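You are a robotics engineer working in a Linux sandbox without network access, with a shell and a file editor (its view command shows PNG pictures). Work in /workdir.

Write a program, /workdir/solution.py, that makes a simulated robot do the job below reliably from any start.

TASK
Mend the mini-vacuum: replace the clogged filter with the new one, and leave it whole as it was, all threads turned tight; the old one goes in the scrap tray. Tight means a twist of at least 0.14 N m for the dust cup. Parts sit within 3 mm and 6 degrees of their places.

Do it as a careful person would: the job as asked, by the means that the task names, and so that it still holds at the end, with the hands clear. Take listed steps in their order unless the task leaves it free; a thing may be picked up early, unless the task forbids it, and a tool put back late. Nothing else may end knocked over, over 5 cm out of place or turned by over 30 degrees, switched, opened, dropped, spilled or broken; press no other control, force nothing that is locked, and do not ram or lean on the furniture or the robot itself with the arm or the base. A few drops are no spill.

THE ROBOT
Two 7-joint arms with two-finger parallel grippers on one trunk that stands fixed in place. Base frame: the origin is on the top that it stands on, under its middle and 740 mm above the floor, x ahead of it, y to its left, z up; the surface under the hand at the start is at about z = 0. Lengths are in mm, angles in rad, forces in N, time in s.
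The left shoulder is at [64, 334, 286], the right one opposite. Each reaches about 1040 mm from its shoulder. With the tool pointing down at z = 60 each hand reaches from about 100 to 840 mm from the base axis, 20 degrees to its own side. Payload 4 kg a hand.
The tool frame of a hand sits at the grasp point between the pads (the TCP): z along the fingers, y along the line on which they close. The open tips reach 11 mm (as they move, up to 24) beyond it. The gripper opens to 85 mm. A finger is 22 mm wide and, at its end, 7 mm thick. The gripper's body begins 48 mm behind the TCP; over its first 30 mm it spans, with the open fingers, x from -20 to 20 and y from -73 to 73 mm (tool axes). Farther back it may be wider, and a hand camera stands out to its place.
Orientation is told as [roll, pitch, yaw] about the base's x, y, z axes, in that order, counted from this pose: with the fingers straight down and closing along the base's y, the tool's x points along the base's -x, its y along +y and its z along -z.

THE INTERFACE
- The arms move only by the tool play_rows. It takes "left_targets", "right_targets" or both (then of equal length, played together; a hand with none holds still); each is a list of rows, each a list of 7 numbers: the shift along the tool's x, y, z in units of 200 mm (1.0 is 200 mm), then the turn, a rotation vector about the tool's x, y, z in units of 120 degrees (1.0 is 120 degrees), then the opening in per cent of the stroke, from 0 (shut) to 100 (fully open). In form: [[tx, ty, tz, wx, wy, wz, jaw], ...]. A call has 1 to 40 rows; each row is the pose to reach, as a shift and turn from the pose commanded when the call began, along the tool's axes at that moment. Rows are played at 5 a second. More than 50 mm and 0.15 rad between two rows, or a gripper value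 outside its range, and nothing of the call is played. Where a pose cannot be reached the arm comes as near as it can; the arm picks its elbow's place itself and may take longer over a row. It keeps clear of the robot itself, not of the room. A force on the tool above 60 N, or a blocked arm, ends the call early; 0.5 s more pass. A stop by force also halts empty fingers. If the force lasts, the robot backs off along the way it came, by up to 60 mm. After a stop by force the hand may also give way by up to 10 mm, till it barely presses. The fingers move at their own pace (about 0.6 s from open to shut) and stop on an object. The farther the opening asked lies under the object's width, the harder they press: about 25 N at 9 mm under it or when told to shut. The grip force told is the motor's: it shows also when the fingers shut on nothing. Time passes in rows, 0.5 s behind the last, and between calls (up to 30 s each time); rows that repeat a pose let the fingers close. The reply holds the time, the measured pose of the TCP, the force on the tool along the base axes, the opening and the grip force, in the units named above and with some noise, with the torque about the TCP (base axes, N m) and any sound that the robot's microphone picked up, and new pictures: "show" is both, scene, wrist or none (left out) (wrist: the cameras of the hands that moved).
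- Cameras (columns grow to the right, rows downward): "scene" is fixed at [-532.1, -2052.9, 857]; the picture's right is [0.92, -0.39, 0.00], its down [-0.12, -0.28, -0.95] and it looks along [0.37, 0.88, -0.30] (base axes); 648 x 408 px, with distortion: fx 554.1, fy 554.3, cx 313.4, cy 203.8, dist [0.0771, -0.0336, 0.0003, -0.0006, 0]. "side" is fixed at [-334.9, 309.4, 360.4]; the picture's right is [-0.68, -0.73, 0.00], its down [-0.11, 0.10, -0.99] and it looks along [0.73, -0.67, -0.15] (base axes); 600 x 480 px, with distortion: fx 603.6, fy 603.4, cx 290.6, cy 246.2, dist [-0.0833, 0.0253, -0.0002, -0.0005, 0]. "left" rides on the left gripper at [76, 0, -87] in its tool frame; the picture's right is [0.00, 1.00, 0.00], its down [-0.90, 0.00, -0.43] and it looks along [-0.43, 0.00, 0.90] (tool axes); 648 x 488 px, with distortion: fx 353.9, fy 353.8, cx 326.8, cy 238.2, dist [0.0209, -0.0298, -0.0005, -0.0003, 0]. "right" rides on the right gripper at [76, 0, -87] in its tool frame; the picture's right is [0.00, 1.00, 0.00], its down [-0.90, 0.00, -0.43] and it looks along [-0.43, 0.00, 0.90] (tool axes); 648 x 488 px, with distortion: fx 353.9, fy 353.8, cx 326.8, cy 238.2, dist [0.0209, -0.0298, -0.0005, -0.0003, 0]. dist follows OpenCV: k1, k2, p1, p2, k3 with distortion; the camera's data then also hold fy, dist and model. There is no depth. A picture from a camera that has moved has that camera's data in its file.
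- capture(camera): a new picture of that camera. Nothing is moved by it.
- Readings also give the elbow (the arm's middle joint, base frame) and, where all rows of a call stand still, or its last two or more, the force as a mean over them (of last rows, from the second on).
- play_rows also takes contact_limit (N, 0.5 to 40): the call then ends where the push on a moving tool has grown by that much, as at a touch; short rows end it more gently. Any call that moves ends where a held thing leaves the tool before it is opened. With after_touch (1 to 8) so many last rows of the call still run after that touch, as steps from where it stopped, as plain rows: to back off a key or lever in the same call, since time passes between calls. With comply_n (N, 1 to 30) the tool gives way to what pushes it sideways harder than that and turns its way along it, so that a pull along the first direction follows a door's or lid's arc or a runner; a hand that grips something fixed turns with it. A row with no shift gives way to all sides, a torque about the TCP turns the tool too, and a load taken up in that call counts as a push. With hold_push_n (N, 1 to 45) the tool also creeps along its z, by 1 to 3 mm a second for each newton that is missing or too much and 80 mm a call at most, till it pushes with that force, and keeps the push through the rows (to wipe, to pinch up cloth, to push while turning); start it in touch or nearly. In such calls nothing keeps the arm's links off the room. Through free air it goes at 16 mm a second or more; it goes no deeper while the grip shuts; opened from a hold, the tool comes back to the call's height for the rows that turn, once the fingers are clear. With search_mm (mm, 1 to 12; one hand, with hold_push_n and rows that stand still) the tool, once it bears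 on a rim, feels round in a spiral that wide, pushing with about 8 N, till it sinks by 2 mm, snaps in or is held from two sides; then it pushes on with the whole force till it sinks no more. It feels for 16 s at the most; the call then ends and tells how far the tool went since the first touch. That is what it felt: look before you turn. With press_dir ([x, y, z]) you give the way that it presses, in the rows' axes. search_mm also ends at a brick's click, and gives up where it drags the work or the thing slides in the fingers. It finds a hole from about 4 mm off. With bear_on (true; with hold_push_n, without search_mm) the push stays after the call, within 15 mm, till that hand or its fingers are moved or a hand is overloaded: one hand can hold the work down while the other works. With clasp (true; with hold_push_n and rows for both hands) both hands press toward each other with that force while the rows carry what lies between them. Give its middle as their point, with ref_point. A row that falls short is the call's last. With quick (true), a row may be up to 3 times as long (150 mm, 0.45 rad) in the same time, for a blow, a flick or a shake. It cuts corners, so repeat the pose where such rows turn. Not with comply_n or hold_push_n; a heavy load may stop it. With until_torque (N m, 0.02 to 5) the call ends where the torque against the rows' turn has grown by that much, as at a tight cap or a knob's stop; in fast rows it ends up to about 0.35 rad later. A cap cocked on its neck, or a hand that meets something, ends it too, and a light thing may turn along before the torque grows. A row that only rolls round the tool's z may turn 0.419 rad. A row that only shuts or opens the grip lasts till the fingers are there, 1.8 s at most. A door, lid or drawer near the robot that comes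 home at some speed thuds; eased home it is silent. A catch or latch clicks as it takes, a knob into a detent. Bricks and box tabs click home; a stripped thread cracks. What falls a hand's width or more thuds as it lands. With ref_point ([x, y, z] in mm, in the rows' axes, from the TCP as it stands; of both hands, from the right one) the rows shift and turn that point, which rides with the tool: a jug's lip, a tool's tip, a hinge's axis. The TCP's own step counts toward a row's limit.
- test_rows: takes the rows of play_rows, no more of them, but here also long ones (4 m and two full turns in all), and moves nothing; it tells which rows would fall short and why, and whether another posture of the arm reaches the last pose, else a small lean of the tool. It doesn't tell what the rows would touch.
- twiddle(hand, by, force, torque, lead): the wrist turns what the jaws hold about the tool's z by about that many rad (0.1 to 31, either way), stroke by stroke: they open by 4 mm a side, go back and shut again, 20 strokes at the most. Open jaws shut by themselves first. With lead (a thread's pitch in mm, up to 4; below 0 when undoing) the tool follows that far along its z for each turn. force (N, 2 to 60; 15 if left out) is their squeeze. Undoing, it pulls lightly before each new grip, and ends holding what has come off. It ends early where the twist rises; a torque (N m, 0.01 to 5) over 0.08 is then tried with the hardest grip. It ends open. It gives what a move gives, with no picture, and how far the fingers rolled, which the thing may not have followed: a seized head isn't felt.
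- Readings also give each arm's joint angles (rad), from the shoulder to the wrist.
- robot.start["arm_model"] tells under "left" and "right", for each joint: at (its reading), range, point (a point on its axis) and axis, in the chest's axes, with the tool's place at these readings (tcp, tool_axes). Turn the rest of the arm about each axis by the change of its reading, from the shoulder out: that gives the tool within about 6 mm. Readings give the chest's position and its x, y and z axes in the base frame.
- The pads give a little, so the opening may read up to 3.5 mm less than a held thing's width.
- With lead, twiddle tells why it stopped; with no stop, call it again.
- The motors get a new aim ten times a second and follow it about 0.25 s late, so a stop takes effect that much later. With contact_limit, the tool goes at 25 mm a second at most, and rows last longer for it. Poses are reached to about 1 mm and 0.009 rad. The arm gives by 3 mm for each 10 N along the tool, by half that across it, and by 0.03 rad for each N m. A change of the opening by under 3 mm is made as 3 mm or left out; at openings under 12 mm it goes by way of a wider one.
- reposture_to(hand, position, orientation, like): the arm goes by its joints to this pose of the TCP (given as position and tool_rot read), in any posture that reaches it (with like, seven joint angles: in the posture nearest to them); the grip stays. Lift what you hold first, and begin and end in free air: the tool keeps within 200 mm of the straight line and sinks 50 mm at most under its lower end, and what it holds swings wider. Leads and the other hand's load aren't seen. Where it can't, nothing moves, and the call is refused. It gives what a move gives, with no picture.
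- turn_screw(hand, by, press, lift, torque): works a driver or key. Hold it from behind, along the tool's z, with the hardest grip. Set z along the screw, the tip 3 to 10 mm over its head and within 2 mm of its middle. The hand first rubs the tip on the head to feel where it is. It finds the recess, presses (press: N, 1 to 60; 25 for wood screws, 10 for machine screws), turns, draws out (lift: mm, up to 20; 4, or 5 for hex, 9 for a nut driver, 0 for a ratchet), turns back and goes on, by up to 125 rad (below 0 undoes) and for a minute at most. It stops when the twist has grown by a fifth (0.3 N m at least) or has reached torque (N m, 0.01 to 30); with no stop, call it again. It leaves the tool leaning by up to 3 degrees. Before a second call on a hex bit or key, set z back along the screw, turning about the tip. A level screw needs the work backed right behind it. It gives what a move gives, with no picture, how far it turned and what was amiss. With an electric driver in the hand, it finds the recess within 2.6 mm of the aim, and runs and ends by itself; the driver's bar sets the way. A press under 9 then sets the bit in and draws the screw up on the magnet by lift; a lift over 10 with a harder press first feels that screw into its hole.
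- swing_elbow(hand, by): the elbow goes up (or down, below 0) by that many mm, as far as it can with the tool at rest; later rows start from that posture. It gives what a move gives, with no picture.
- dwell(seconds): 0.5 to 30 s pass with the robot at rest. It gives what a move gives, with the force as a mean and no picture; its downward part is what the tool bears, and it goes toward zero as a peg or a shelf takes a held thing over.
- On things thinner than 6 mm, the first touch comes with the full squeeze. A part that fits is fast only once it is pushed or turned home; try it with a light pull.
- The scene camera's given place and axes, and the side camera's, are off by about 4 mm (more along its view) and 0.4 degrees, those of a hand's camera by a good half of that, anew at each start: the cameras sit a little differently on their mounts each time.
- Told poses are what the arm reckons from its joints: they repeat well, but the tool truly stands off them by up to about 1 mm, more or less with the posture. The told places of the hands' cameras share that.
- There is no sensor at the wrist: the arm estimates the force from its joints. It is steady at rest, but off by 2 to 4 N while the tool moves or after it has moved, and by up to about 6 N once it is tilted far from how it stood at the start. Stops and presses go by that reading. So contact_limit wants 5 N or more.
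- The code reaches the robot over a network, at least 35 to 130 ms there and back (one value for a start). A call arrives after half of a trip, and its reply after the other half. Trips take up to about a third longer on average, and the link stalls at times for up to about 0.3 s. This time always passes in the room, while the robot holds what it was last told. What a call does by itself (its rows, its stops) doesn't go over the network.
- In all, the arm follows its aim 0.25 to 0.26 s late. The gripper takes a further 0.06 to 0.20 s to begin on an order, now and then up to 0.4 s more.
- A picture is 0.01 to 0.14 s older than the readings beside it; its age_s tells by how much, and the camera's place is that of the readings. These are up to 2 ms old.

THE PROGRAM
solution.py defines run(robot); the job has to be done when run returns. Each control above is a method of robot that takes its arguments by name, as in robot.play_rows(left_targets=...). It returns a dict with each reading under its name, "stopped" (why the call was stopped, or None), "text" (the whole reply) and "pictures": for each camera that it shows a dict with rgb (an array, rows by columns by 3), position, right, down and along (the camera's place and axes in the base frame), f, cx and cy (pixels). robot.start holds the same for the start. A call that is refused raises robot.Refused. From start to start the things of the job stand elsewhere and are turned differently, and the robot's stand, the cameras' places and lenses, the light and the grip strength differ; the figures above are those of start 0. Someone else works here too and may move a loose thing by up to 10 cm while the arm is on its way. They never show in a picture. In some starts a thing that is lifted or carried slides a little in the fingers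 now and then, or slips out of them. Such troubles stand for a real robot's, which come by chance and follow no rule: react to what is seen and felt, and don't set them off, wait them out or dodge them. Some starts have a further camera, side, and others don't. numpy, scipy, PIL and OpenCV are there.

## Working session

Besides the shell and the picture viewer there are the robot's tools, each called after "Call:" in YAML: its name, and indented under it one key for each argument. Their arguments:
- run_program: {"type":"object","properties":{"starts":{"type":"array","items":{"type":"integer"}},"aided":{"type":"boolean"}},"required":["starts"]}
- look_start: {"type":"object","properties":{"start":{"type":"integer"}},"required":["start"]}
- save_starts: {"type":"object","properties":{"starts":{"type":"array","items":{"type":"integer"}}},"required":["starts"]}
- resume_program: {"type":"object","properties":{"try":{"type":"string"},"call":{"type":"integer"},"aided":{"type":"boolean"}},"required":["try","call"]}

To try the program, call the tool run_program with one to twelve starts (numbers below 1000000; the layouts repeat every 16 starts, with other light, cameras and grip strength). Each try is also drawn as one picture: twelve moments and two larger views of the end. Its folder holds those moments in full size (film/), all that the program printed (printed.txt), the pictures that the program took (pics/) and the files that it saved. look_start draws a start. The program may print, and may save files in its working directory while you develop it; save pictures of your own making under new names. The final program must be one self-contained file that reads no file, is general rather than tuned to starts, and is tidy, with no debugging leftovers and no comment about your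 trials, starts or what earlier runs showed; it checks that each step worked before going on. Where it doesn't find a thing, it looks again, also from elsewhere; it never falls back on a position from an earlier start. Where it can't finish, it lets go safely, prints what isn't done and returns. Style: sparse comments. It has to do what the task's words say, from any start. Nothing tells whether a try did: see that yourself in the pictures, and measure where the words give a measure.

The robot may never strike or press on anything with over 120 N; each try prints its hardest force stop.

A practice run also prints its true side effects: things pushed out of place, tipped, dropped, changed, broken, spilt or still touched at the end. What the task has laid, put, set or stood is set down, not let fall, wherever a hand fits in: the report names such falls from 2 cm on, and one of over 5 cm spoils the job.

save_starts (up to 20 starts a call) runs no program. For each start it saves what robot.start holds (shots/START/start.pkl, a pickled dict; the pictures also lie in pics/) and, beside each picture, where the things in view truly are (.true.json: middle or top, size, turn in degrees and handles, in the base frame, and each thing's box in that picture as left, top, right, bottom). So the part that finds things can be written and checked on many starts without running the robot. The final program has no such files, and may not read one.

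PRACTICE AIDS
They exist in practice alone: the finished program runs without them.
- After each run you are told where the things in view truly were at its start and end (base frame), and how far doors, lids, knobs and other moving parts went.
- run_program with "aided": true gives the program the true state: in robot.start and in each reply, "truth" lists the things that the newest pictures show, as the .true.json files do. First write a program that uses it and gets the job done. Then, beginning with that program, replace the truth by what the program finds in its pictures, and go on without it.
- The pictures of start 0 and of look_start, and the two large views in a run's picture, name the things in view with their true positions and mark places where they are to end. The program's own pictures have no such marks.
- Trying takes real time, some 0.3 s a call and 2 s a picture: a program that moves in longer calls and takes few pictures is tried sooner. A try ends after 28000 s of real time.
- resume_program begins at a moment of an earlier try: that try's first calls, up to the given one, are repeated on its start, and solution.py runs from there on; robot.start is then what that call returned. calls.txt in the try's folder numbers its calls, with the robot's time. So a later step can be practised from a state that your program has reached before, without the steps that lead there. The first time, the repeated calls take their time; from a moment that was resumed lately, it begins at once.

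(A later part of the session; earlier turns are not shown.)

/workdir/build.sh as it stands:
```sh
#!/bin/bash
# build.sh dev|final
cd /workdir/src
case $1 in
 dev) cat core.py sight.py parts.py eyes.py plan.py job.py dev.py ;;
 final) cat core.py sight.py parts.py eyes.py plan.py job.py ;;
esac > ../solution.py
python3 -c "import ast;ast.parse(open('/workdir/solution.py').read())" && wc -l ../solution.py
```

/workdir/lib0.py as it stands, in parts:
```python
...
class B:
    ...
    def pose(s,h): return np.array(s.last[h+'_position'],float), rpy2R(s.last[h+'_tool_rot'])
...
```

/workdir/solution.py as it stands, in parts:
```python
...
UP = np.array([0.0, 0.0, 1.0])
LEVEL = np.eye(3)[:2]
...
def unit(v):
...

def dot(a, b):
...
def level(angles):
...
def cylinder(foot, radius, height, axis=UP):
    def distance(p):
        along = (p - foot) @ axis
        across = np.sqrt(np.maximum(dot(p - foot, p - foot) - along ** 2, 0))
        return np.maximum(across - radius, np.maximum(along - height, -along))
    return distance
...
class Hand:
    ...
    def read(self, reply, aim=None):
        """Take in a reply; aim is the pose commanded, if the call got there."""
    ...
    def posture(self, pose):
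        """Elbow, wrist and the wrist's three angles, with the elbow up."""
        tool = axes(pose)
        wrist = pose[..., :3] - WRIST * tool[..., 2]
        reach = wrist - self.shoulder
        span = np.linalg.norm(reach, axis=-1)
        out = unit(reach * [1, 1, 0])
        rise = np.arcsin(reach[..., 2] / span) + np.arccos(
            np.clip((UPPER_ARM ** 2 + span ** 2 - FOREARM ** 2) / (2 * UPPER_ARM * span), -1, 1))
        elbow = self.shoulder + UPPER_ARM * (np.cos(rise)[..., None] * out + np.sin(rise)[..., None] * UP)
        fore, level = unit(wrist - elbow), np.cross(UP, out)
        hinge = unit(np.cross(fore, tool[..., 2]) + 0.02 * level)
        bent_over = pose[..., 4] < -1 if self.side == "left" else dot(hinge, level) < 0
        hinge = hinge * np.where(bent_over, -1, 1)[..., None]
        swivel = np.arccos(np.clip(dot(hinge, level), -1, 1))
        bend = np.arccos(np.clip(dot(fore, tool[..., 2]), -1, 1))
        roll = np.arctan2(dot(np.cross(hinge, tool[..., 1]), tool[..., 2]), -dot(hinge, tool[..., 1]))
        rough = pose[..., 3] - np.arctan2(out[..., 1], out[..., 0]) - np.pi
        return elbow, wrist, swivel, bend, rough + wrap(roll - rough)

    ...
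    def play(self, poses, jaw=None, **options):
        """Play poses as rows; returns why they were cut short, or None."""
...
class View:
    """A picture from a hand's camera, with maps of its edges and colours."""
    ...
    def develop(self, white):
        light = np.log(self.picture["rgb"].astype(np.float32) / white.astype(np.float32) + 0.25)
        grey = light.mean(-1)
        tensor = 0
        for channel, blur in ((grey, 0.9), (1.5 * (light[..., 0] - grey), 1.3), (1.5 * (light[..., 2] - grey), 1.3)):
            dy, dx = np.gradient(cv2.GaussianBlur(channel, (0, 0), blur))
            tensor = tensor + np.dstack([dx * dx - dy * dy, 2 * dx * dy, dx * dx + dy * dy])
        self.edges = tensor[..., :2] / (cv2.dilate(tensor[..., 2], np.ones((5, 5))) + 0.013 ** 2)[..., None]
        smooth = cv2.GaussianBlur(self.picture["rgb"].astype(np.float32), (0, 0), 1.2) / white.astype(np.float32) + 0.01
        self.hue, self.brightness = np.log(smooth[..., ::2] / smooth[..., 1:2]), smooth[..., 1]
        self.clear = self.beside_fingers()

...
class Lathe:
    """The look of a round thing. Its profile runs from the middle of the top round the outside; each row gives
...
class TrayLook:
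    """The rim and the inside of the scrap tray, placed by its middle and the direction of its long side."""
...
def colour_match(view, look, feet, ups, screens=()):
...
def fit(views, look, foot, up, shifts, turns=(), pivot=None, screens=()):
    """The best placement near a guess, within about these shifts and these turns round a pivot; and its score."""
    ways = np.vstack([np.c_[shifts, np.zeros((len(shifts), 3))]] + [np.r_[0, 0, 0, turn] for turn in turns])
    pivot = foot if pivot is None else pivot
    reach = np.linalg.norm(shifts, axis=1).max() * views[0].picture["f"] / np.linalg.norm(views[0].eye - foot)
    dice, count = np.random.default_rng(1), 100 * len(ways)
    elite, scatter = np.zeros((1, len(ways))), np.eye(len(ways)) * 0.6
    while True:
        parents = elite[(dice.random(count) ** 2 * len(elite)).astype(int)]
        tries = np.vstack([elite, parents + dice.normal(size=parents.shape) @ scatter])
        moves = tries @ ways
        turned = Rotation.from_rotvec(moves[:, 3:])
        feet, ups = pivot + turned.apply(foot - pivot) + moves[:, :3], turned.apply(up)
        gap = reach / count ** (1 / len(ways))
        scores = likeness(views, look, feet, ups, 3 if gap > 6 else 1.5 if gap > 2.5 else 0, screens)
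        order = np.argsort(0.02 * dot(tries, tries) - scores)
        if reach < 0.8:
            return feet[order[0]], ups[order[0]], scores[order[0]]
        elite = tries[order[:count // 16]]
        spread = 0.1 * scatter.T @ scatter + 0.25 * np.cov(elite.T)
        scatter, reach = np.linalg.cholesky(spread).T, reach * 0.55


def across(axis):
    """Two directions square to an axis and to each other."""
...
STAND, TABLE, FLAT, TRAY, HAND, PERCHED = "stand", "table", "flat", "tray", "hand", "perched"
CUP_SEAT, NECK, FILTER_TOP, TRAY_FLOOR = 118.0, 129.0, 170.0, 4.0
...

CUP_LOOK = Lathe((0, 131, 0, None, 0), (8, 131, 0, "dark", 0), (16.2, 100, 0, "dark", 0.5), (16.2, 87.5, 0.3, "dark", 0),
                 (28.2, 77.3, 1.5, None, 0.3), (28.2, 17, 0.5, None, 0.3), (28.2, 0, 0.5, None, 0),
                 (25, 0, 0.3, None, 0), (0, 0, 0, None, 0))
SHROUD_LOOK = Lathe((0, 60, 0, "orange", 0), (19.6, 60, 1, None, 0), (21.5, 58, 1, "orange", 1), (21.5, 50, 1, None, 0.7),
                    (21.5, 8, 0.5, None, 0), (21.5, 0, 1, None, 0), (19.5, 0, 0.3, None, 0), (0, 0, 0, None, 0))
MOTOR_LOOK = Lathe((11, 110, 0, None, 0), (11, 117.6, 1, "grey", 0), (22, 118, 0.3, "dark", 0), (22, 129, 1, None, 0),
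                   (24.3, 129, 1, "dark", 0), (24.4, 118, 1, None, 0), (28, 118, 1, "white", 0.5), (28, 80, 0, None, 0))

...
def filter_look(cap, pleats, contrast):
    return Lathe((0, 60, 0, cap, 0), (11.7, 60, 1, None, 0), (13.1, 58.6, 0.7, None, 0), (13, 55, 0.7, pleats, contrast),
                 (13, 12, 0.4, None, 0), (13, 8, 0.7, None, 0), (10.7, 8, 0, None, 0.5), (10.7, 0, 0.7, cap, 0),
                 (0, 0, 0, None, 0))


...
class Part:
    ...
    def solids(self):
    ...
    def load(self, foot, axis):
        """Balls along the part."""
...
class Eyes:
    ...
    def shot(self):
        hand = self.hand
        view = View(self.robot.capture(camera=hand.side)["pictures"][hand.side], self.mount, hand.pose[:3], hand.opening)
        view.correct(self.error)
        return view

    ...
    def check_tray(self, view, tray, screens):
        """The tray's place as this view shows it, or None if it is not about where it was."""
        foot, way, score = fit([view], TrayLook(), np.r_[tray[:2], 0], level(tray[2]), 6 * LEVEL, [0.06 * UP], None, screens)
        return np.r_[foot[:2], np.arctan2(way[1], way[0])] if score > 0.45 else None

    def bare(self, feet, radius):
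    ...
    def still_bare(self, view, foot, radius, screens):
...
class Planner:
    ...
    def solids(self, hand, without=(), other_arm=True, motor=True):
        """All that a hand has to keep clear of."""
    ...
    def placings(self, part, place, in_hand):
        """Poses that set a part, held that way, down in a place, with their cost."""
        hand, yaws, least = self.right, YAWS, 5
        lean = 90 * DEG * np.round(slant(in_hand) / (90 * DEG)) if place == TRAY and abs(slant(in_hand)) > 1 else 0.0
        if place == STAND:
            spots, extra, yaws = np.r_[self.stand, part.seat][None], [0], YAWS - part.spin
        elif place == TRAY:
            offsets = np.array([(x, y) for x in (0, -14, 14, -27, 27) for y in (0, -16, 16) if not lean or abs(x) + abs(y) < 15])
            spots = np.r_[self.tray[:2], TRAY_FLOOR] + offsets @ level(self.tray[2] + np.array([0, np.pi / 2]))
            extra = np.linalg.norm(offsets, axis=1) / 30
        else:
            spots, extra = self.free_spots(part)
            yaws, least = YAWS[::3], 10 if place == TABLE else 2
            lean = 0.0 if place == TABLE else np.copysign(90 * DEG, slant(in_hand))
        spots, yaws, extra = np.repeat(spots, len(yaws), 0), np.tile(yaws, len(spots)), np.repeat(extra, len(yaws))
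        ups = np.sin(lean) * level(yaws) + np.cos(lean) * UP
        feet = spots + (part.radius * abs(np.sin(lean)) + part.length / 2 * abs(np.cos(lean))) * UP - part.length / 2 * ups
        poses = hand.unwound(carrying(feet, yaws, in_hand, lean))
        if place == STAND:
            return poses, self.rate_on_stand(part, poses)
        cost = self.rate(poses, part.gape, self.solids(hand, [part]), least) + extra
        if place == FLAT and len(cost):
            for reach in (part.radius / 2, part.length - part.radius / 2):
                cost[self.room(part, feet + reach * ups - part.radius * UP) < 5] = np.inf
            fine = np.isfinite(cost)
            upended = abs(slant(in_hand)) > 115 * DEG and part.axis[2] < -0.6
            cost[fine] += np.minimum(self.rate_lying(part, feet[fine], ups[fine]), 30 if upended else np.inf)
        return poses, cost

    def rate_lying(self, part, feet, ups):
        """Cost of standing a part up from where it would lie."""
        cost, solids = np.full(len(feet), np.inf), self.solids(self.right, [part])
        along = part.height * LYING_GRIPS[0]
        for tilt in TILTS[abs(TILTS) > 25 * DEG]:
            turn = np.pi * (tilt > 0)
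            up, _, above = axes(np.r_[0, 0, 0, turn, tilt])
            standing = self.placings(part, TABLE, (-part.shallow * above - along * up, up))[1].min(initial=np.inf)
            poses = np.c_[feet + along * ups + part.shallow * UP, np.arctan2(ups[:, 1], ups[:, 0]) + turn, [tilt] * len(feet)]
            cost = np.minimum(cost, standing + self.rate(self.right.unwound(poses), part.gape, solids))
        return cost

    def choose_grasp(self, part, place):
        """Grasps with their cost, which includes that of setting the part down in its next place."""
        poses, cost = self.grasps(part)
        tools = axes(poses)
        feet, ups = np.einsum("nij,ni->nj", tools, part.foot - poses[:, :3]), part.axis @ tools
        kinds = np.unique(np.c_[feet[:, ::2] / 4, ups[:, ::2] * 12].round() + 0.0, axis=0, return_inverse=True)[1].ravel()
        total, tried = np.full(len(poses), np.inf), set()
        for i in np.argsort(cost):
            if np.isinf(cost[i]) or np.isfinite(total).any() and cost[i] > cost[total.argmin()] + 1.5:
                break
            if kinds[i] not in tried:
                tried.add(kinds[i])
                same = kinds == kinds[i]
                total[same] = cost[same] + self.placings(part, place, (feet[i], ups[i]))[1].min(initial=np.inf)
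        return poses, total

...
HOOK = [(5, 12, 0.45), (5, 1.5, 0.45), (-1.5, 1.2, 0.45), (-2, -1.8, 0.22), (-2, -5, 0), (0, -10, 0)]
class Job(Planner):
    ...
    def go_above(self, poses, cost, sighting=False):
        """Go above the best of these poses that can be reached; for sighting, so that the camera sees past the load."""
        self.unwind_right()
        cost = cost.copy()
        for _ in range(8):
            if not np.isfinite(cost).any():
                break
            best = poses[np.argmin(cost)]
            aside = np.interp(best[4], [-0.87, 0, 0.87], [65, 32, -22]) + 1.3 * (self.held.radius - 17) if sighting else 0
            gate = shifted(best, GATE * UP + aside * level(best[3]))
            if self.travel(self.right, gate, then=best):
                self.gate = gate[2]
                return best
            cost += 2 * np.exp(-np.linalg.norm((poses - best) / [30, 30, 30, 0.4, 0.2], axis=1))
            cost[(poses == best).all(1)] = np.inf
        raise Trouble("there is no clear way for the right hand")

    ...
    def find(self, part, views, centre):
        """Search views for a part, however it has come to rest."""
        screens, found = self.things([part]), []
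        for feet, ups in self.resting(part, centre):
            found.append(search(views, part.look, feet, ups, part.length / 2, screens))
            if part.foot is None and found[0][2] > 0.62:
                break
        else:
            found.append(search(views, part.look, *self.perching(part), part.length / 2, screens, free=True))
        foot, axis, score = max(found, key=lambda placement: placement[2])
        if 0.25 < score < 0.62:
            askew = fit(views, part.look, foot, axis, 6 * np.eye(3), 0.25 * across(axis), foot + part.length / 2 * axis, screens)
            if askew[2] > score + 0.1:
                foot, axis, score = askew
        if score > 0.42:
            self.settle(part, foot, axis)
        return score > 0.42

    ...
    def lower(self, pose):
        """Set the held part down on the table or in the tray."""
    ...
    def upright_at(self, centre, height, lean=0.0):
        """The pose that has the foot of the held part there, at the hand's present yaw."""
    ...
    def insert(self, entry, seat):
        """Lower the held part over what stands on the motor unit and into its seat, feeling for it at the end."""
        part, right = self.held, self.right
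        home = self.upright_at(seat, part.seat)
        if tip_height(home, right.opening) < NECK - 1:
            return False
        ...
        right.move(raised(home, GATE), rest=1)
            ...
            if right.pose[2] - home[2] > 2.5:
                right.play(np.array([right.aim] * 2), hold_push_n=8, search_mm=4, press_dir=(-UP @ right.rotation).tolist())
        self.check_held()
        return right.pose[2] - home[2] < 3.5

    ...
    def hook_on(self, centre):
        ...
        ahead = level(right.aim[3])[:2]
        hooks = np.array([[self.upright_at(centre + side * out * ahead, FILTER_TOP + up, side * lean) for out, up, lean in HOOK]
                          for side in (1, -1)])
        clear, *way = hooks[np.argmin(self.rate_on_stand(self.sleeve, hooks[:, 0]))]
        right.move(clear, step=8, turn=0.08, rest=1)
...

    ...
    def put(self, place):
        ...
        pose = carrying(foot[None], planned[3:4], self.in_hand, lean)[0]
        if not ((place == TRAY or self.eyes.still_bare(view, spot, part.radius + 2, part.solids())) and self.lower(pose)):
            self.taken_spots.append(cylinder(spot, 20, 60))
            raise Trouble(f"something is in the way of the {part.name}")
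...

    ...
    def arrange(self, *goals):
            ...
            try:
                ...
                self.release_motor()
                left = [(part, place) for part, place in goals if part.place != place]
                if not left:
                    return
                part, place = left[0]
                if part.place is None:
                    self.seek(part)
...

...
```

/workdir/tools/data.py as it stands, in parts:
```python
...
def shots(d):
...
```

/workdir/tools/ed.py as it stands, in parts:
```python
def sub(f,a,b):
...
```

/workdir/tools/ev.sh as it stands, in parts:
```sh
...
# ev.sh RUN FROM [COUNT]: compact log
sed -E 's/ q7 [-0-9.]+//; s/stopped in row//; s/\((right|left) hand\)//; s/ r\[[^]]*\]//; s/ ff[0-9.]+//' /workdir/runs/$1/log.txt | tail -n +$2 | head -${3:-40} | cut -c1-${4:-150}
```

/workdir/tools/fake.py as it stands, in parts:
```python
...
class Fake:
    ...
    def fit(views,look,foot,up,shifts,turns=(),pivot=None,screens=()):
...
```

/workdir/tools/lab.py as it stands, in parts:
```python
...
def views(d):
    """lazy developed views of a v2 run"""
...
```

```bash
cd /workdir; python3 - <<'E' | head -40
import json,glob
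for d in sorted(glob.glob('runs/043_*')):
    s=json.load(open(d+'/shots.json'))
    ks=sorted(s,key=int)
    first={};last={}
    for k in ks:
        for t in s[k]['truth'] or []:
            if 'centre' in t:
                first.setdefault(t['name'],t); last[t['name']]=t
    print(d[-3:], ' | '.join(f"{n[:9]} y{first[n]['yaw']:.0f}->{last[n]['yaw']:.0f} z{first[n]['centre'][2]:.1f}->{last[n]['centre'][2]:.1f}" for n in first if any(w in n for w in('dust','motor','nozzle'))))
print(list(first))
E
awk '{print length}' solution.py | sort -n | tail -30 | tr '\n' ' '
```

```text
245 vacuum mo y-90->-90 z69.0->69.0 | dust cup y-90->-88 z168.0->168.0 | crevice n y-90->-88 z227.0->227.0
252 vacuum mo y-90->-91 z69.0->69.0 | dust cup y-90->-91 z168.0->168.0 | crevice n y-90->-91 z227.0->227.0
253 vacuum mo y-90->-95 z69.0->69.0 | dust cup y-90->-95 z168.0->168.0 | crevice n y-90->-95 z227.0->227.0
254 vacuum mo y-90->-90 z69.0->69.0 | dust cup y-90->-89 z168.0->168.0 | crevice n y-90->-89 z227.0->227.0
255 vacuum mo y-90->-89 z69.0->69.0 | dust cup y-90->-89 z168.0->168.0 | crevice n y-90->-89 z227.0->227.0
256 vacuum mo y-90->-91 z69.0->69.0 | dust cup y-90->-92 z168.0->168.0 | crevice n y-90->-92 z227.0->227.0
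257 vacuum mo y-90->-90 z69.0->69.0 | dust cup y-90->-88 z168.0->168.0 | crevice n y-90->-88 z227.0->227.0
258 vacuum mo y-90->-91 z69.0->69.0 | dust cup y-90->-83 z168.0->168.0 | crevice n y-90->-83 z227.0->227.0
259 vacuum mo y-90->-89 z69.0->69.0 | dust cup y-90->-94 z168.0->168.0 | crevice n y-90->-94 z227.0->227.0
260 vacuum mo y-90->-85 z69.0->69.0 | dust cup y-90->-82 z168.0->168.0 | crevice n y-90->-82 z227.0->227.0
261 vacuum mo y-90->-89 z69.0->69.0 | dust cup y-90->-89 z168.0->168.0 | crevice n y-90->-89 z227.0->227.0
262 vacuum mo y-90->-92 z69.0->69.0 | dust cup y-90->-92 z168.0->168.0 | crevice n y-90->-92 z227.0->227.0
['vacuum motor unit', 'new filter', 'dust cup', 'crevice nozzle', 'scrap tray', 'swivel post', 'sprayer leaflet', 'cloth gripper', 'green spray head', 'blue spray head', 'vacuum leaflet', 'yellow spray head', 'dosing cup', 'peg board', 'green screw collar', 'yellow screw collar', 'mesh shroud', 'foam sleeve', 'clogged filter', 'blue screw collar', 'green neck ring', 'mophead leaflet', 'black thumb nut', 'mop frame', 'keeper plate', 'wooden rest']
121 121 121 121 122 122 122 122 122 123 124 124 125 126 127 128 128 129 129 135 136 137 145 165 183 189 204 217 243 387 
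```

```bash
cd /workdir; python3 - <<'E' | head -60
import json,glob
for d in sorted(glob.glob('runs/043_*')):
    s=json.load(open(d+'/shots.json'))
    ks=sorted(s,key=int)
    out=[];prev=None
    for k in ks:
        T={t['name']:t for t in s[k]['truth'] or [] if 'centre' in t}
        c=T.get('dust cup');m=T.get('vacuum motor unit')
        if c:
            cur=(round(c['yaw']),round(c['centre'][2]),m and round(m['yaw']))
            if cur[:2]!=(prev or (0,0))[:2]: out.append(f"{s[k]['who'][:8]}:{cur[0]}/{cur[1]}/m{cur[2]}")
            prev=cur
    print(d[-3:],' '.join(out))
E
grep -n "watch_held<fit_on dust" -A22 runs/043_start258/log.txt | sed -E 's/ q7 [-0-9.]+//' | cut -c1-170 | head -50
```

```text
245 overview:-90/168/m-90 watch_he:140/253/m-91 watch_he:-56/135/m-91 put<set_:-57/50/m-91 watch_he:-57/135/m-90 watch_he:90/259/m-90 fit_on<a:90/174/m-90 approach:89/174/m-90 overview:-88/168/m-90
252 overview:-90/168/m-90 watch_he:141/253/m-90 watch_he:22/136/m-90 put<set_:22/50/m-90 watch_he:22/135/m-90 watch_he:90/260/m-90 fit_on<a:90/174/m-90 approach:91/174/m-89 overview:-91/168/m-91
253 overview:-90/168/m-90 approach:-89/168/m-89 watch_he:141/254/m-89 watch_he:-86/136/m-89 put<set_:-86/50/m-89 watch_he:-86/135/m-89 watch_he:91/259/m-89 fit_on<a:91/174/m-89 overview:-95/168/m-95
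254 overview:-90/168/m-90 watch_he:140/254/m-90 watch_he:27/135/m-90 put<set_:27/50/m-90 watch_he:27/135/m-90 watch_he:90/260/m-90 fit_on<a:90/174/m-90 approach:91/174/m-90 overview:-89/168/m-90
255 overview:-90/168/m-90 watch_he:141/253/m-90 watch_he:-38/134/m-90 put<set_:-38/50/m-90 watch_he:-38/135/m-90 watch_he:90/259/m-90 fit_on<a:91/174/m-90 overview:-89/168/m-89
256 overview:-90/168/m-90 watch_he:139/253/m-90 watch_he:-63/134/m-90 put<set_:-63/50/m-90 watch_he:-63/135/m-90 watch_he:90/258/m-90 fit_on<a:89/174/m-90 overview:-92/168/m-91
257 overview:-90/168/m-90 watch_he:140/253/m-90 watch_he:16/135/m-90 put<set_:16/50/m-90 watch_he:16/135/m-90 watch_he:91/259/m-90 fit_on<a:91/174/m-90 approach:92/174/m-89 overview:-88/168/m-90
258 overview:-90/168/m-90 watch_he:140/254/m-90 watch_he:9/135/m-90 put<set_:9/50/m-90 watch_he:9/135/m-90 watch_he:94/258/m-90 fit_on<a:97/174/m-90 overview:-83/168/m-91
259 overview:-90/168/m-90 watch_he:137/253/m-90 watch_he:-51/128/m-90 put<set_:-51/50/m-90 watch_he:-51/136/m-90 watch_he:84/260/m-90 fit_on<a:84/174/m-90 approach:85/174/m-89 overview:-94/168/m-89
260 overview:-90/168/m-90 watch_he:141/253/m-90 watch_he:24/135/m-90 put<set_:23/50/m-90 watch_he:23/135/m-85 watch_he:98/260/m-85 fit_on<a:98/174/m-85 overview:-82/168/m-85
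261 overview:-90/168/m-90 approach:-91/168/m-91 watch_he:140/253/m-91 watch_he:-57/135/m-91 put<set_:-57/50/m-91 watch_he:-57/135/m-89 watch_he:90/260/m-89 fit_on<a:90/174/m-89 overview:-89/168/m-89
262 overview:-90/168/m-90 watch_he:139/252/m-91 watch_he:-15/135/m-91 put<set_:-15/50/m-91 watch_he:-15/135/m-91 watch_he:89/259/m-91 fit_on<a:89/174/m-91 overview:-92/168/m-92
216:184 PIC#46 watch_held<fit_on dust cup [246, -244, 258] y94 t1
217-   held dust cup 0.60 0.60 0.56 0.58 in[-0.2 0.1 85.0] slant-1.1 hand at[245.2 -243.5 208.8] err[-0.5 0.6 0.8] t1
218-   locate mesh shroud 0.82 stand at[230.7 -199.0 118.0] err[-0.3 -0.0 0.0] t0
219-   seat 0.82 230.7 -199.0 0.0 0.0
220-185 t311 R  insert<fit_on p[230.7 -199.6 293.8] r[0.00 0.02 -1.20] F[-0.6 -1.1 1.2] o55.7 ff26.5
221-186 t312 R  insert<fit_on p[231.7 -200.5 269.1] r[0.00 0.02 -1.20] F[0.7 -0.5 1.6] o55.7 ff26.4
222-187 t317 R  insert<fit_on p[231.2 -200.6 210.3] r[0.00 0.02 -1.20] F[-1.0 -1.5 -0.2] o55.7 ff25.5 stopped in row 22 (right hand): TOUCH
223-   insert dust cup True off 0.1 0.0 1.4
224-188 t319 R  grip<let_go p[231.2 -200.6 210.3] r[0.00 0.02 -1.20] F[-0.4 -1.8 -0.3] o74.9 ff0.1
225-189 t321 R  rise<let_go p[231.5 -200.4 294.5] r[0.00 0.02 -1.21] F[0.4 0.8 0.7] o74.9 ff0.0
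226-190 PIC#47 fit_on<advance dust cup [231, -199, 174] y97 t0
227-   locate dust cup 0.85 stand at[230.5 -199.1 124.0] err[-0.5 -0.1 0.0] t0
228-192 t326 L  travel<hold_motor p[258.0 -164.6 157.7] r[0.01 1.37 0.89] F[1.3 0.3 -1.1] o85.1 ff0.1
229-193 t330 L  hold_motor<take_cup p[233.4 -195.4 104.0] r[0.01 1.36 0.88] F[0.8 -0.2 -1.3] o85.1 ff0.0
230-194 t331 L  grip<hold_motor p[233.7 -195.3 104.0] r[0.01 1.36 0.88] F[0.7 0.0 -0.6] o55.7 ff26.7
231-196 t334 R  travel<go_above p[230.7 -198.4 294.7] r[-0.00 0.00 0.10] F[-1.3 -0.4 1.4] o74.9 ff0.1
232-197 PIC#48 approach<grasp 
233-   locate dust cup 0.68 stand at[230.3 -198.7 124.0] err[0.3 0.3 0.0] t0
234-198 t337 R  approach<grasp p[230.6 -199.2 250.8] r[-0.00 0.00 0.10] F[-1.7 -1.8 0.4] o74.9 ff0.0
235-199 PIC#49 approach<grasp 
236-   locate dust cup 0.60 stand at[230.2 -199.1 124.0] err[0.2 -0.1 0.0] t0
237-200 t339 R  approach<grasp p[230.7 -199.1 209.0] r[-0.00 0.00 0.10] F[0.7 -0.9 0.4] o74.9 ff0.1
238-201 t341 R  grip<grasp p[230.6 -199.1 209.2] r[-0.00 0.00 0.10] F[0.4 0.1 0.8] o56.0 ff26.9
```

```bash
cd /workdir; cat tools/ed.py; for f in core sight parts eyes plan job; do awk -v f=$f 'length>120{print f":"NR": "length}' src/$f.py; done | tr '\n' ' '; python3 -m pyflakes --version 2>&1 | head -1
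```

```text
def sub(f,a,b):
    f='/workdir/src/'+f+'.py'; s=open(f).read(); assert s.count(a)==1,(f,s.count(a),a); open(f,'w').write(s.replace(a,b))
def between(f,a,b,new):
    """replace from the start of a up to (not including) b"""
    f='/workdir/src/'+f+'.py'; s=open(f).read(); assert s.count(a)==1,(f,s.count(a),a); i=s.index(a); j=s.index(b,i+1); open(f,'w').write(s[:i]+new+s[j:])
sight:77: 121 sight:214: 121 parts:8: 121 parts:11: 122 parts:23: 121 eyes:31: 121 eyes:71: 125 plan:147: 129 plan:156: 123 plan:177: 126 plan:186: 122 job:57: 122 job:147: 129 job:319: 124 job:339: 128 job:394: 122 
python3.13: No module named pyflakes
```

```bash
cd /workdir; cp -r src view/src_043; python3 - <<'E'
import sys; sys.path.insert(0,'tools')
from ed import sub
sub('core',"""        across = np.sqrt(np.maximum(dot(p - foot, p - foot) - along ** 2, 0))
        return np.maximum(across - radius,""","""        out = np.sqrt(np.maximum(dot(p - foot, p - foot) - along ** 2, 0))
        return np.maximum(out - radius,""")
sub('core',"""        fore, level = unit(wrist - elbow), np.cross(UP, out)
        hinge = unit(np.cross(fore, tool[..., 2]) + 0.02 * level)
        bent_over = pose[..., 4] < -1 if self.side == "left" else dot(hinge, level) < 0""","""        fore, elbow_axis = unit(wrist - elbow), np.cross(UP, out)
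        hinge = unit(np.cross(fore, tool[..., 2]) + 0.02 * elbow_axis)
        bent_over = pose[..., 4] < -1 if self.side == "left" else dot(hinge, elbow_axis) < 0""")
sub('core',"np.clip(dot(hinge, level), -1, 1)","np.clip(dot(hinge, elbow_axis), -1, 1)")
sub('sight',"""        spread = 0.1 * scatter.T @ scatter + 0.25 * np.cov(elite.T)
        scatter, reach = np.linalg.cholesky(spread).T, reach * 0.55""","""        variance = 0.1 * scatter.T @ scatter + 0.25 * np.cov(elite.T)
        scatter, reach = np.linalg.cholesky(variance).T, reach * 0.55""")
sub('sight',"""        smooth = cv2.GaussianBlur(self.picture["rgb"].astype(np.float32), (0, 0), 1.2) / white.astype(np.float32) + 0.01
""","""        smooth = cv2.GaussianBlur(image, (0, 0), 1.2) + 0.01
""")
sub('sight',"""        light = np.log(self.picture["rgb"].astype(np.float32) / white.astype(np.float32) + 0.25)
""","""        image = self.picture["rgb"].astype(np.float32) / white.astype(np.float32)
        light = np.log(image + 0.25)
""")
sub('sight',"""    reach = np.linalg.norm(shifts, axis=1).max() * views[0].picture["f"] / np.linalg.norm(views[0].eye - foot)
""","""    reach = np.linalg.norm(shifts, axis=1).max() * views[0].picture["f"] / np.linalg.norm(views[0].eye - foot)
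""")
sub('eyes',"""        foot, way, score = fit([view], TrayLook(), np.r_[tray[:2], 0], level(tray[2]), 6 * LEVEL, [0.06 * UP], None, screens)
""","""        foot, way, score = fit([view], TrayLook(), np.r_[tray[:2], 0], level(tray[2]), 6 * LEVEL, [0.06 * UP],
                               screens=screens)
""")
sub('eyes',"""        view = View(self.robot.capture(camera=hand.side)["pictures"][hand.side], self.mount, hand.pose[:3], hand.opening)
""","""        picture = self.robot.capture(camera=hand.side)["pictures"][hand.side]
        view = View(picture, self.mount, hand.pose[:3], hand.opening)
""")
sub('plan',"""            offsets = np.array([(x, y) for x in (0, -14, 14, -27, 27) for y in (0, -16, 16) if not lean or abs(x) + abs(y) < 15])
""","""            offsets = np.array([(x, y) for x in (0, -14, 14, -27, 27) for y in (0, -16, 16)
                                if not lean or abs(x) + abs(y) < 15])
""")
sub('plan',"""        feet = spots + (part.radius * abs(np.sin(lean)) + part.length / 2 * abs(np.cos(lean))) * UP - part.length / 2 * ups
""","""        middles = spots + (part.radius * abs(np.sin(lean)) + part.length / 2 * abs(np.cos(lean))) * UP
        feet = middles - part.length / 2 * ups
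""")
sub('plan',"""            poses = np.c_[feet + along * ups + part.shallow * UP, np.arctan2(ups[:, 1], ups[:, 0]) + turn, [tilt] * len(feet)]
""","""            yaws = np.arctan2(ups[:, 1], ups[:, 0]) + turn
            poses = np.c_[feet + along * ups + part.shallow * UP, yaws, np.full(len(feet), tilt)]
""")
sub('plan',"""        kinds = np.unique(np.c_[feet[:, ::2] / 4, ups[:, ::2] * 12].round() + 0.0, axis=0, return_inverse=True)[1].ravel()
""","""        coarse = np.c_[feet[:, ::2] / 4, ups[:, ::2] * 12].round().astype(int)
        kinds = np.unique(coarse, axis=0, return_inverse=True)[1].ravel()
""")
sub('job',"""            aside = np.interp(best[4], [-0.87, 0, 0.87], [65, 32, -22]) + 1.3 * (self.held.radius - 17) if sighting else 0
""","""            aside = 0
            if sighting:
                aside = np.interp(best[4], [-0.87, 0, 0.87], [65, 32, -22]) + 1.3 * (self.held.radius - 17)
""")
sub('job',"""            askew = fit(views, part.look, foot, axis, 6 * np.eye(3), 0.25 * across(axis), foot + part.length / 2 * axis, screens)
""","""            middle = foot + part.length / 2 * axis
            askew = fit(views, part.look, foot, axis, 6 * np.eye(3), 0.25 * across(axis), middle, screens)
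""")
sub('job',"""                right.play(np.array([right.aim] * 2), hold_push_n=8, search_mm=4, press_dir=(-UP @ right.rotation).tolist())
""","""                down = (-UP @ right.rotation).tolist()
                right.play(np.array([right.aim] * 2), hold_push_n=8, search_mm=4, press_dir=down)
""")
sub('job',"""        hooks = np.array([[self.upright_at(centre + side * out * ahead, FILTER_TOP + up, side * lean) for out, up, lean in HOOK]
                          for side in (1, -1)])
""","""        hooks = np.array([[self.upright_at(centre + side * out * ahead, FILTER_TOP + up, side * lean)
                           for out, up, lean in HOOK] for side in (1, -1)])
""")
sub('job',"""        if not ((place == TRAY or self.eyes.still_bare(view, spot, part.radius + 2, part.solids())) and self.lower(pose)):
""","""        free = place == TRAY or self.eyes.still_bare(view, spot, part.radius + 2, part.solids())
        if not (free and self.lower(pose)):
""")
sub('job',"""                left = [(part, place) for part, place in goals if part.place != place]
                if not left:
                    return
                part, place = left[0]
""","""                pending = [(part, place) for part, place in goals if part.place != place]
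                if not pending:
                    return
                part, place = pending[0]
""")
sub('parts',"""CUP_LOOK = Lathe((0, 131, 0, None, 0), (8, 131, 0, "dark", 0), (16.2, 100, 0, "dark", 0.5), (16.2, 87.5, 0.3, "dark", 0),
                 (28.2, 77.3, 1.5, None, 0.3), (28.2, 17, 0.5, None, 0.3), (28.2, 0, 0.5, None, 0),
                 (25, 0, 0.3, None, 0), (0, 0, 0, None, 0))
SHROUD_LOOK = Lathe((0, 60, 0, "orange", 0), (19.6, 60, 1, None, 0), (21.5, 58, 1, "orange", 1), (21.5, 50, 1, None, 0.7),
                    (21.5, 8, 0.5, None, 0), (21.5, 0, 1, None, 0), (19.5, 0, 0.3, None, 0), (0, 0, 0, None, 0))
""","""CUP_LOOK = Lathe((0, 131, 0, None, 0), (8, 131, 0, "dark", 0), (16.2, 100, 0, "dark", 0.5),
                 (16.2, 87.5, 0.3, "dark", 0), (28.2, 77.3, 1.5, None, 0.3), (28.2, 17, 0.5, None, 0.3),
                 (28.2, 0, 0.5, None, 0), (25, 0, 0.3, None, 0), (0, 0, 0, None, 0))
SHROUD_LOOK = Lathe((0, 60, 0, "orange", 0), (19.6, 60, 1, None, 0), (21.5, 58, 1, "orange", 1),
                    (21.5, 50, 1, None, 0.7), (21.5, 8, 0.5, None, 0), (21.5, 0, 1, None, 0),
                    (19.5, 0, 0.3, None, 0), (0, 0, 0, None, 0))
""")
sub('parts',"""    return Lathe((0, 60, 0, cap, 0), (11.7, 60, 1, None, 0), (13.1, 58.6, 0.7, None, 0), (13, 55, 0.7, pleats, contrast),
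                 (13, 12, 0.4, None, 0), (13, 8, 0.7, None, 0), (10.7, 8, 0, None, 0.5), (10.7, 0, 0.7, cap, 0),
                 (0, 0, 0, None, 0))
""","""    return Lathe((0, 60, 0, cap, 0), (11.7, 60, 1, None, 0), (13.1, 58.6, 0.7, None, 0),
                 (13, 55, 0.7, pleats, contrast), (13, 12, 0.4, None, 0), (13, 8, 0.7, None, 0),
                 (10.7, 8, 0, None, 0.5), (10.7, 0, 0.7, cap, 0), (0, 0, 0, None, 0))
""")
E
./build.sh final; awk 'length>120{print NR": "$0}' solution.py; sed -n 1,200p tools/fake.py | head -30; timeout 500 python3 tools/fake.py 0 3 2>&1 | tail -8
```

```text
1577 ../solution.py
369:                  (20, (half + 3, half + 26), (tip - 62, tip - 38)), (20, (half / 2 + 6, half / 2 + 48), (-80, tip - 56))]
506:         scores.append((edges + 0.15) * (colour_match(view, look, feet, ups, screens) + 0.3) * np.minimum(share / 0.3, 1))
"""kinematic stand-in for logic tests: python3 tools/fake.py [layouts...] ; DROP=n env: n random drops/seed"""
import sys,pickle,json,glob,numpy as np,time,traceback,os,types
from scipy.spatial.transform import Rotation as Rot
R0=np.diag([-1.,1,-1]); UP=np.array([0,0,1.])
def src(*names): return ''.join(open(f'/workdir/src/{n}.py').read() for n in names)
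m=types.ModuleType('sol'); sys.modules['sol']=m; G=m.__dict__
exec(compile(src('core','sight','parts','eyes','plan','job'),'sol','exec'),G)
def layout(i):
    T={}
    for f in glob.glob(f'/workdir/shots/{i}/pics/*.true.json'):
        for t in json.load(open(f))['things']: T[t['name']]=t
    return T['vacuum motor unit']['centre'][:2],T['new filter']['centre'][:2],T['scrap']['top'][:2]+[T['scrap']['yaw']]
DIM={'dust cup':(28,131),'mesh shroud':(21.5,60),'foam sleeve':(17.5,44),'clogged filter':(13,60),'new filter':(13,60)}
class Fake:
    class Refused(Exception): pass
    def __init__(s,i,V,F,T,drop=None,rng=None):
        s.start=pickle.load(open(f'/workdir/shots/{i}/start.pkl','rb')); s.T=np.r_[T[:2],np.radians(T[2])]; s.V=V; s.drop=drop; s.rng=rng
        s.p={h:np.array(s.start[h+'_position']) for h in('left','right')}; s.R={h:np.eye(3)@R0 for h in s.p}; s.o={h:85. for h in s.p}
        s.things={n:[np.r_[V,110. if 'filter' in n else 118.],UP] for n in DIM}; s.things['new filter'][0]=np.r_[F,0.]
        s.held=None; s.log=[]; s.n=0; s.takes=0; s.thread=3*np.pi; s.t=0
    def reply(s,text='',stopped=None):
        r={'stopped':stopped,'text':text,'t':0}
        for h in s.p: r.update({h+'_position':list(s.p[h]),h+'_tool_rot':list(Rot.from_matrix(s.R[h]@R0).as_euler('xyz')),h+'_opening':s.o[h],h+'_joint angles':[0,0,s.n%7*.15,0,0,0,0]})
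        return r
    def test_rows(s,**k): return {'text':''}
    def fall(s):
        n=s.held; r,L=DIM[n]; rng=s.rng; s.held=None; s.o['right']=0
        sol=G['bench'](s.V)+G['trunk']()+[G['cylinder'](np.array([60,-330.,0]),50,300),G['tray_solid'](s.T,True)]+[G['cylinder'](f,DIM[k][0],DIM[k][1],a) for k,(f,a) in s.things.items() if k!=n]
        while 1:
            c=np.r_[s.p['right'][:2]+rng.normal(size=2)*60,0]; u=rng.random(); z=4*(G['tray_solid'](s.T)(c)<0)
0 [230.0, -200.0] 7s T348  t:dus66 p:dus12 t:dus63 p:dus(136,-44)144 t:mes-144 p:mes(122,82)-108 t:foa-144 p:foa(-60,96)-90 t:clo-144/10 p:clo(44,-144)168/10 t:new(-86,-163)162/40 p:new-144/40 t:foa(-60,96)-102 p:foa-144 t:mes(122,82)-114 p:mes-144 t:dus(136,-44)-162 p:dus-9 t:dus6 p:dus63 t:dus-48 
3 [230.0, -200.0] 6s T356  t:dus66 p:dus12 t:dus63 p:dus(136,-72)162 t:mes-144 p:mes(122,82)-108 t:foa-144 p:foa(136,26)-72 t:clo-144/10 p:clo(49,-144)-174/10 t:new(-75,57)-66/20 p:new-144/20 t:foa(136,26)-66 p:foa-144 t:mes(122,82)-114 p:mes-144 t:dus(136,-72)-150 p:dus-15 t:dus6 p:dus63 t:dus-48 
```

```bash
cd /workdir; python3 - <<'E'
import sys; sys.path.insert(0,'tools')
from ed import sub
sub('sight',"""                 (20, (half + 3, half + 26), (tip - 62, tip - 38)), (20, (half / 2 + 6, half / 2 + 48), (-80, tip - 56))]
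""","""                 (20, (half + 3, half + 26), (tip - 62, tip - 38)),
                 (20, (half / 2 + 6, half / 2 + 48), (-80, tip - 56))]
""")
sub('sight',"""        scores.append((edges + 0.15) * (colour_match(view, look, feet, ups, screens) + 0.3) * np.minimum(share / 0.3, 1))
""","""        colours = colour_match(view, look, feet, ups, screens)
        scores.append((edges + 0.15) * (colours + 0.3) * np.minimum(share / 0.3, 1))
""")
E
./build.sh final; awk 'length>120{print NR": "$0}' solution.py; python3 - <<'E'
import ast,re
s=open('/workdir/solution.py').read(); t=ast.parse(s)
names=[n.name for n in ast.walk(t) if isinstance(n,(ast.FunctionDef,ast.ClassDef))]+[x.id for n in t.body if isinstance(n,ast.Assign) for tg in n.targets for x in ast.walk(tg) if isinstance(x,ast.Name)]
print([n for n in names if len(re.findall(r'\b'+n+r'\b',s))<2])
E
grep -n "open(\|truth\|#" solution.py | head
```

```text
1579 ../solution.py
[]
294:# Hue as log(r/g) and log(b/g) with its leeway, then the range of brightness; the bare table is (0, 0) and 1.
985:# The way of the sleeve's mouth over the filter's cap: offset toward its low side, height and lean.
996:    # ---- moving
1059:    # ---- looking
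1176:    # ---- the left hand
1216:    # ---- the right hand
1349:                # Begun at this heading, the thread's fixed length ends with the nozzle pointing as it did.
1435:    # ---- the thread
1526:    # ---- the job
```

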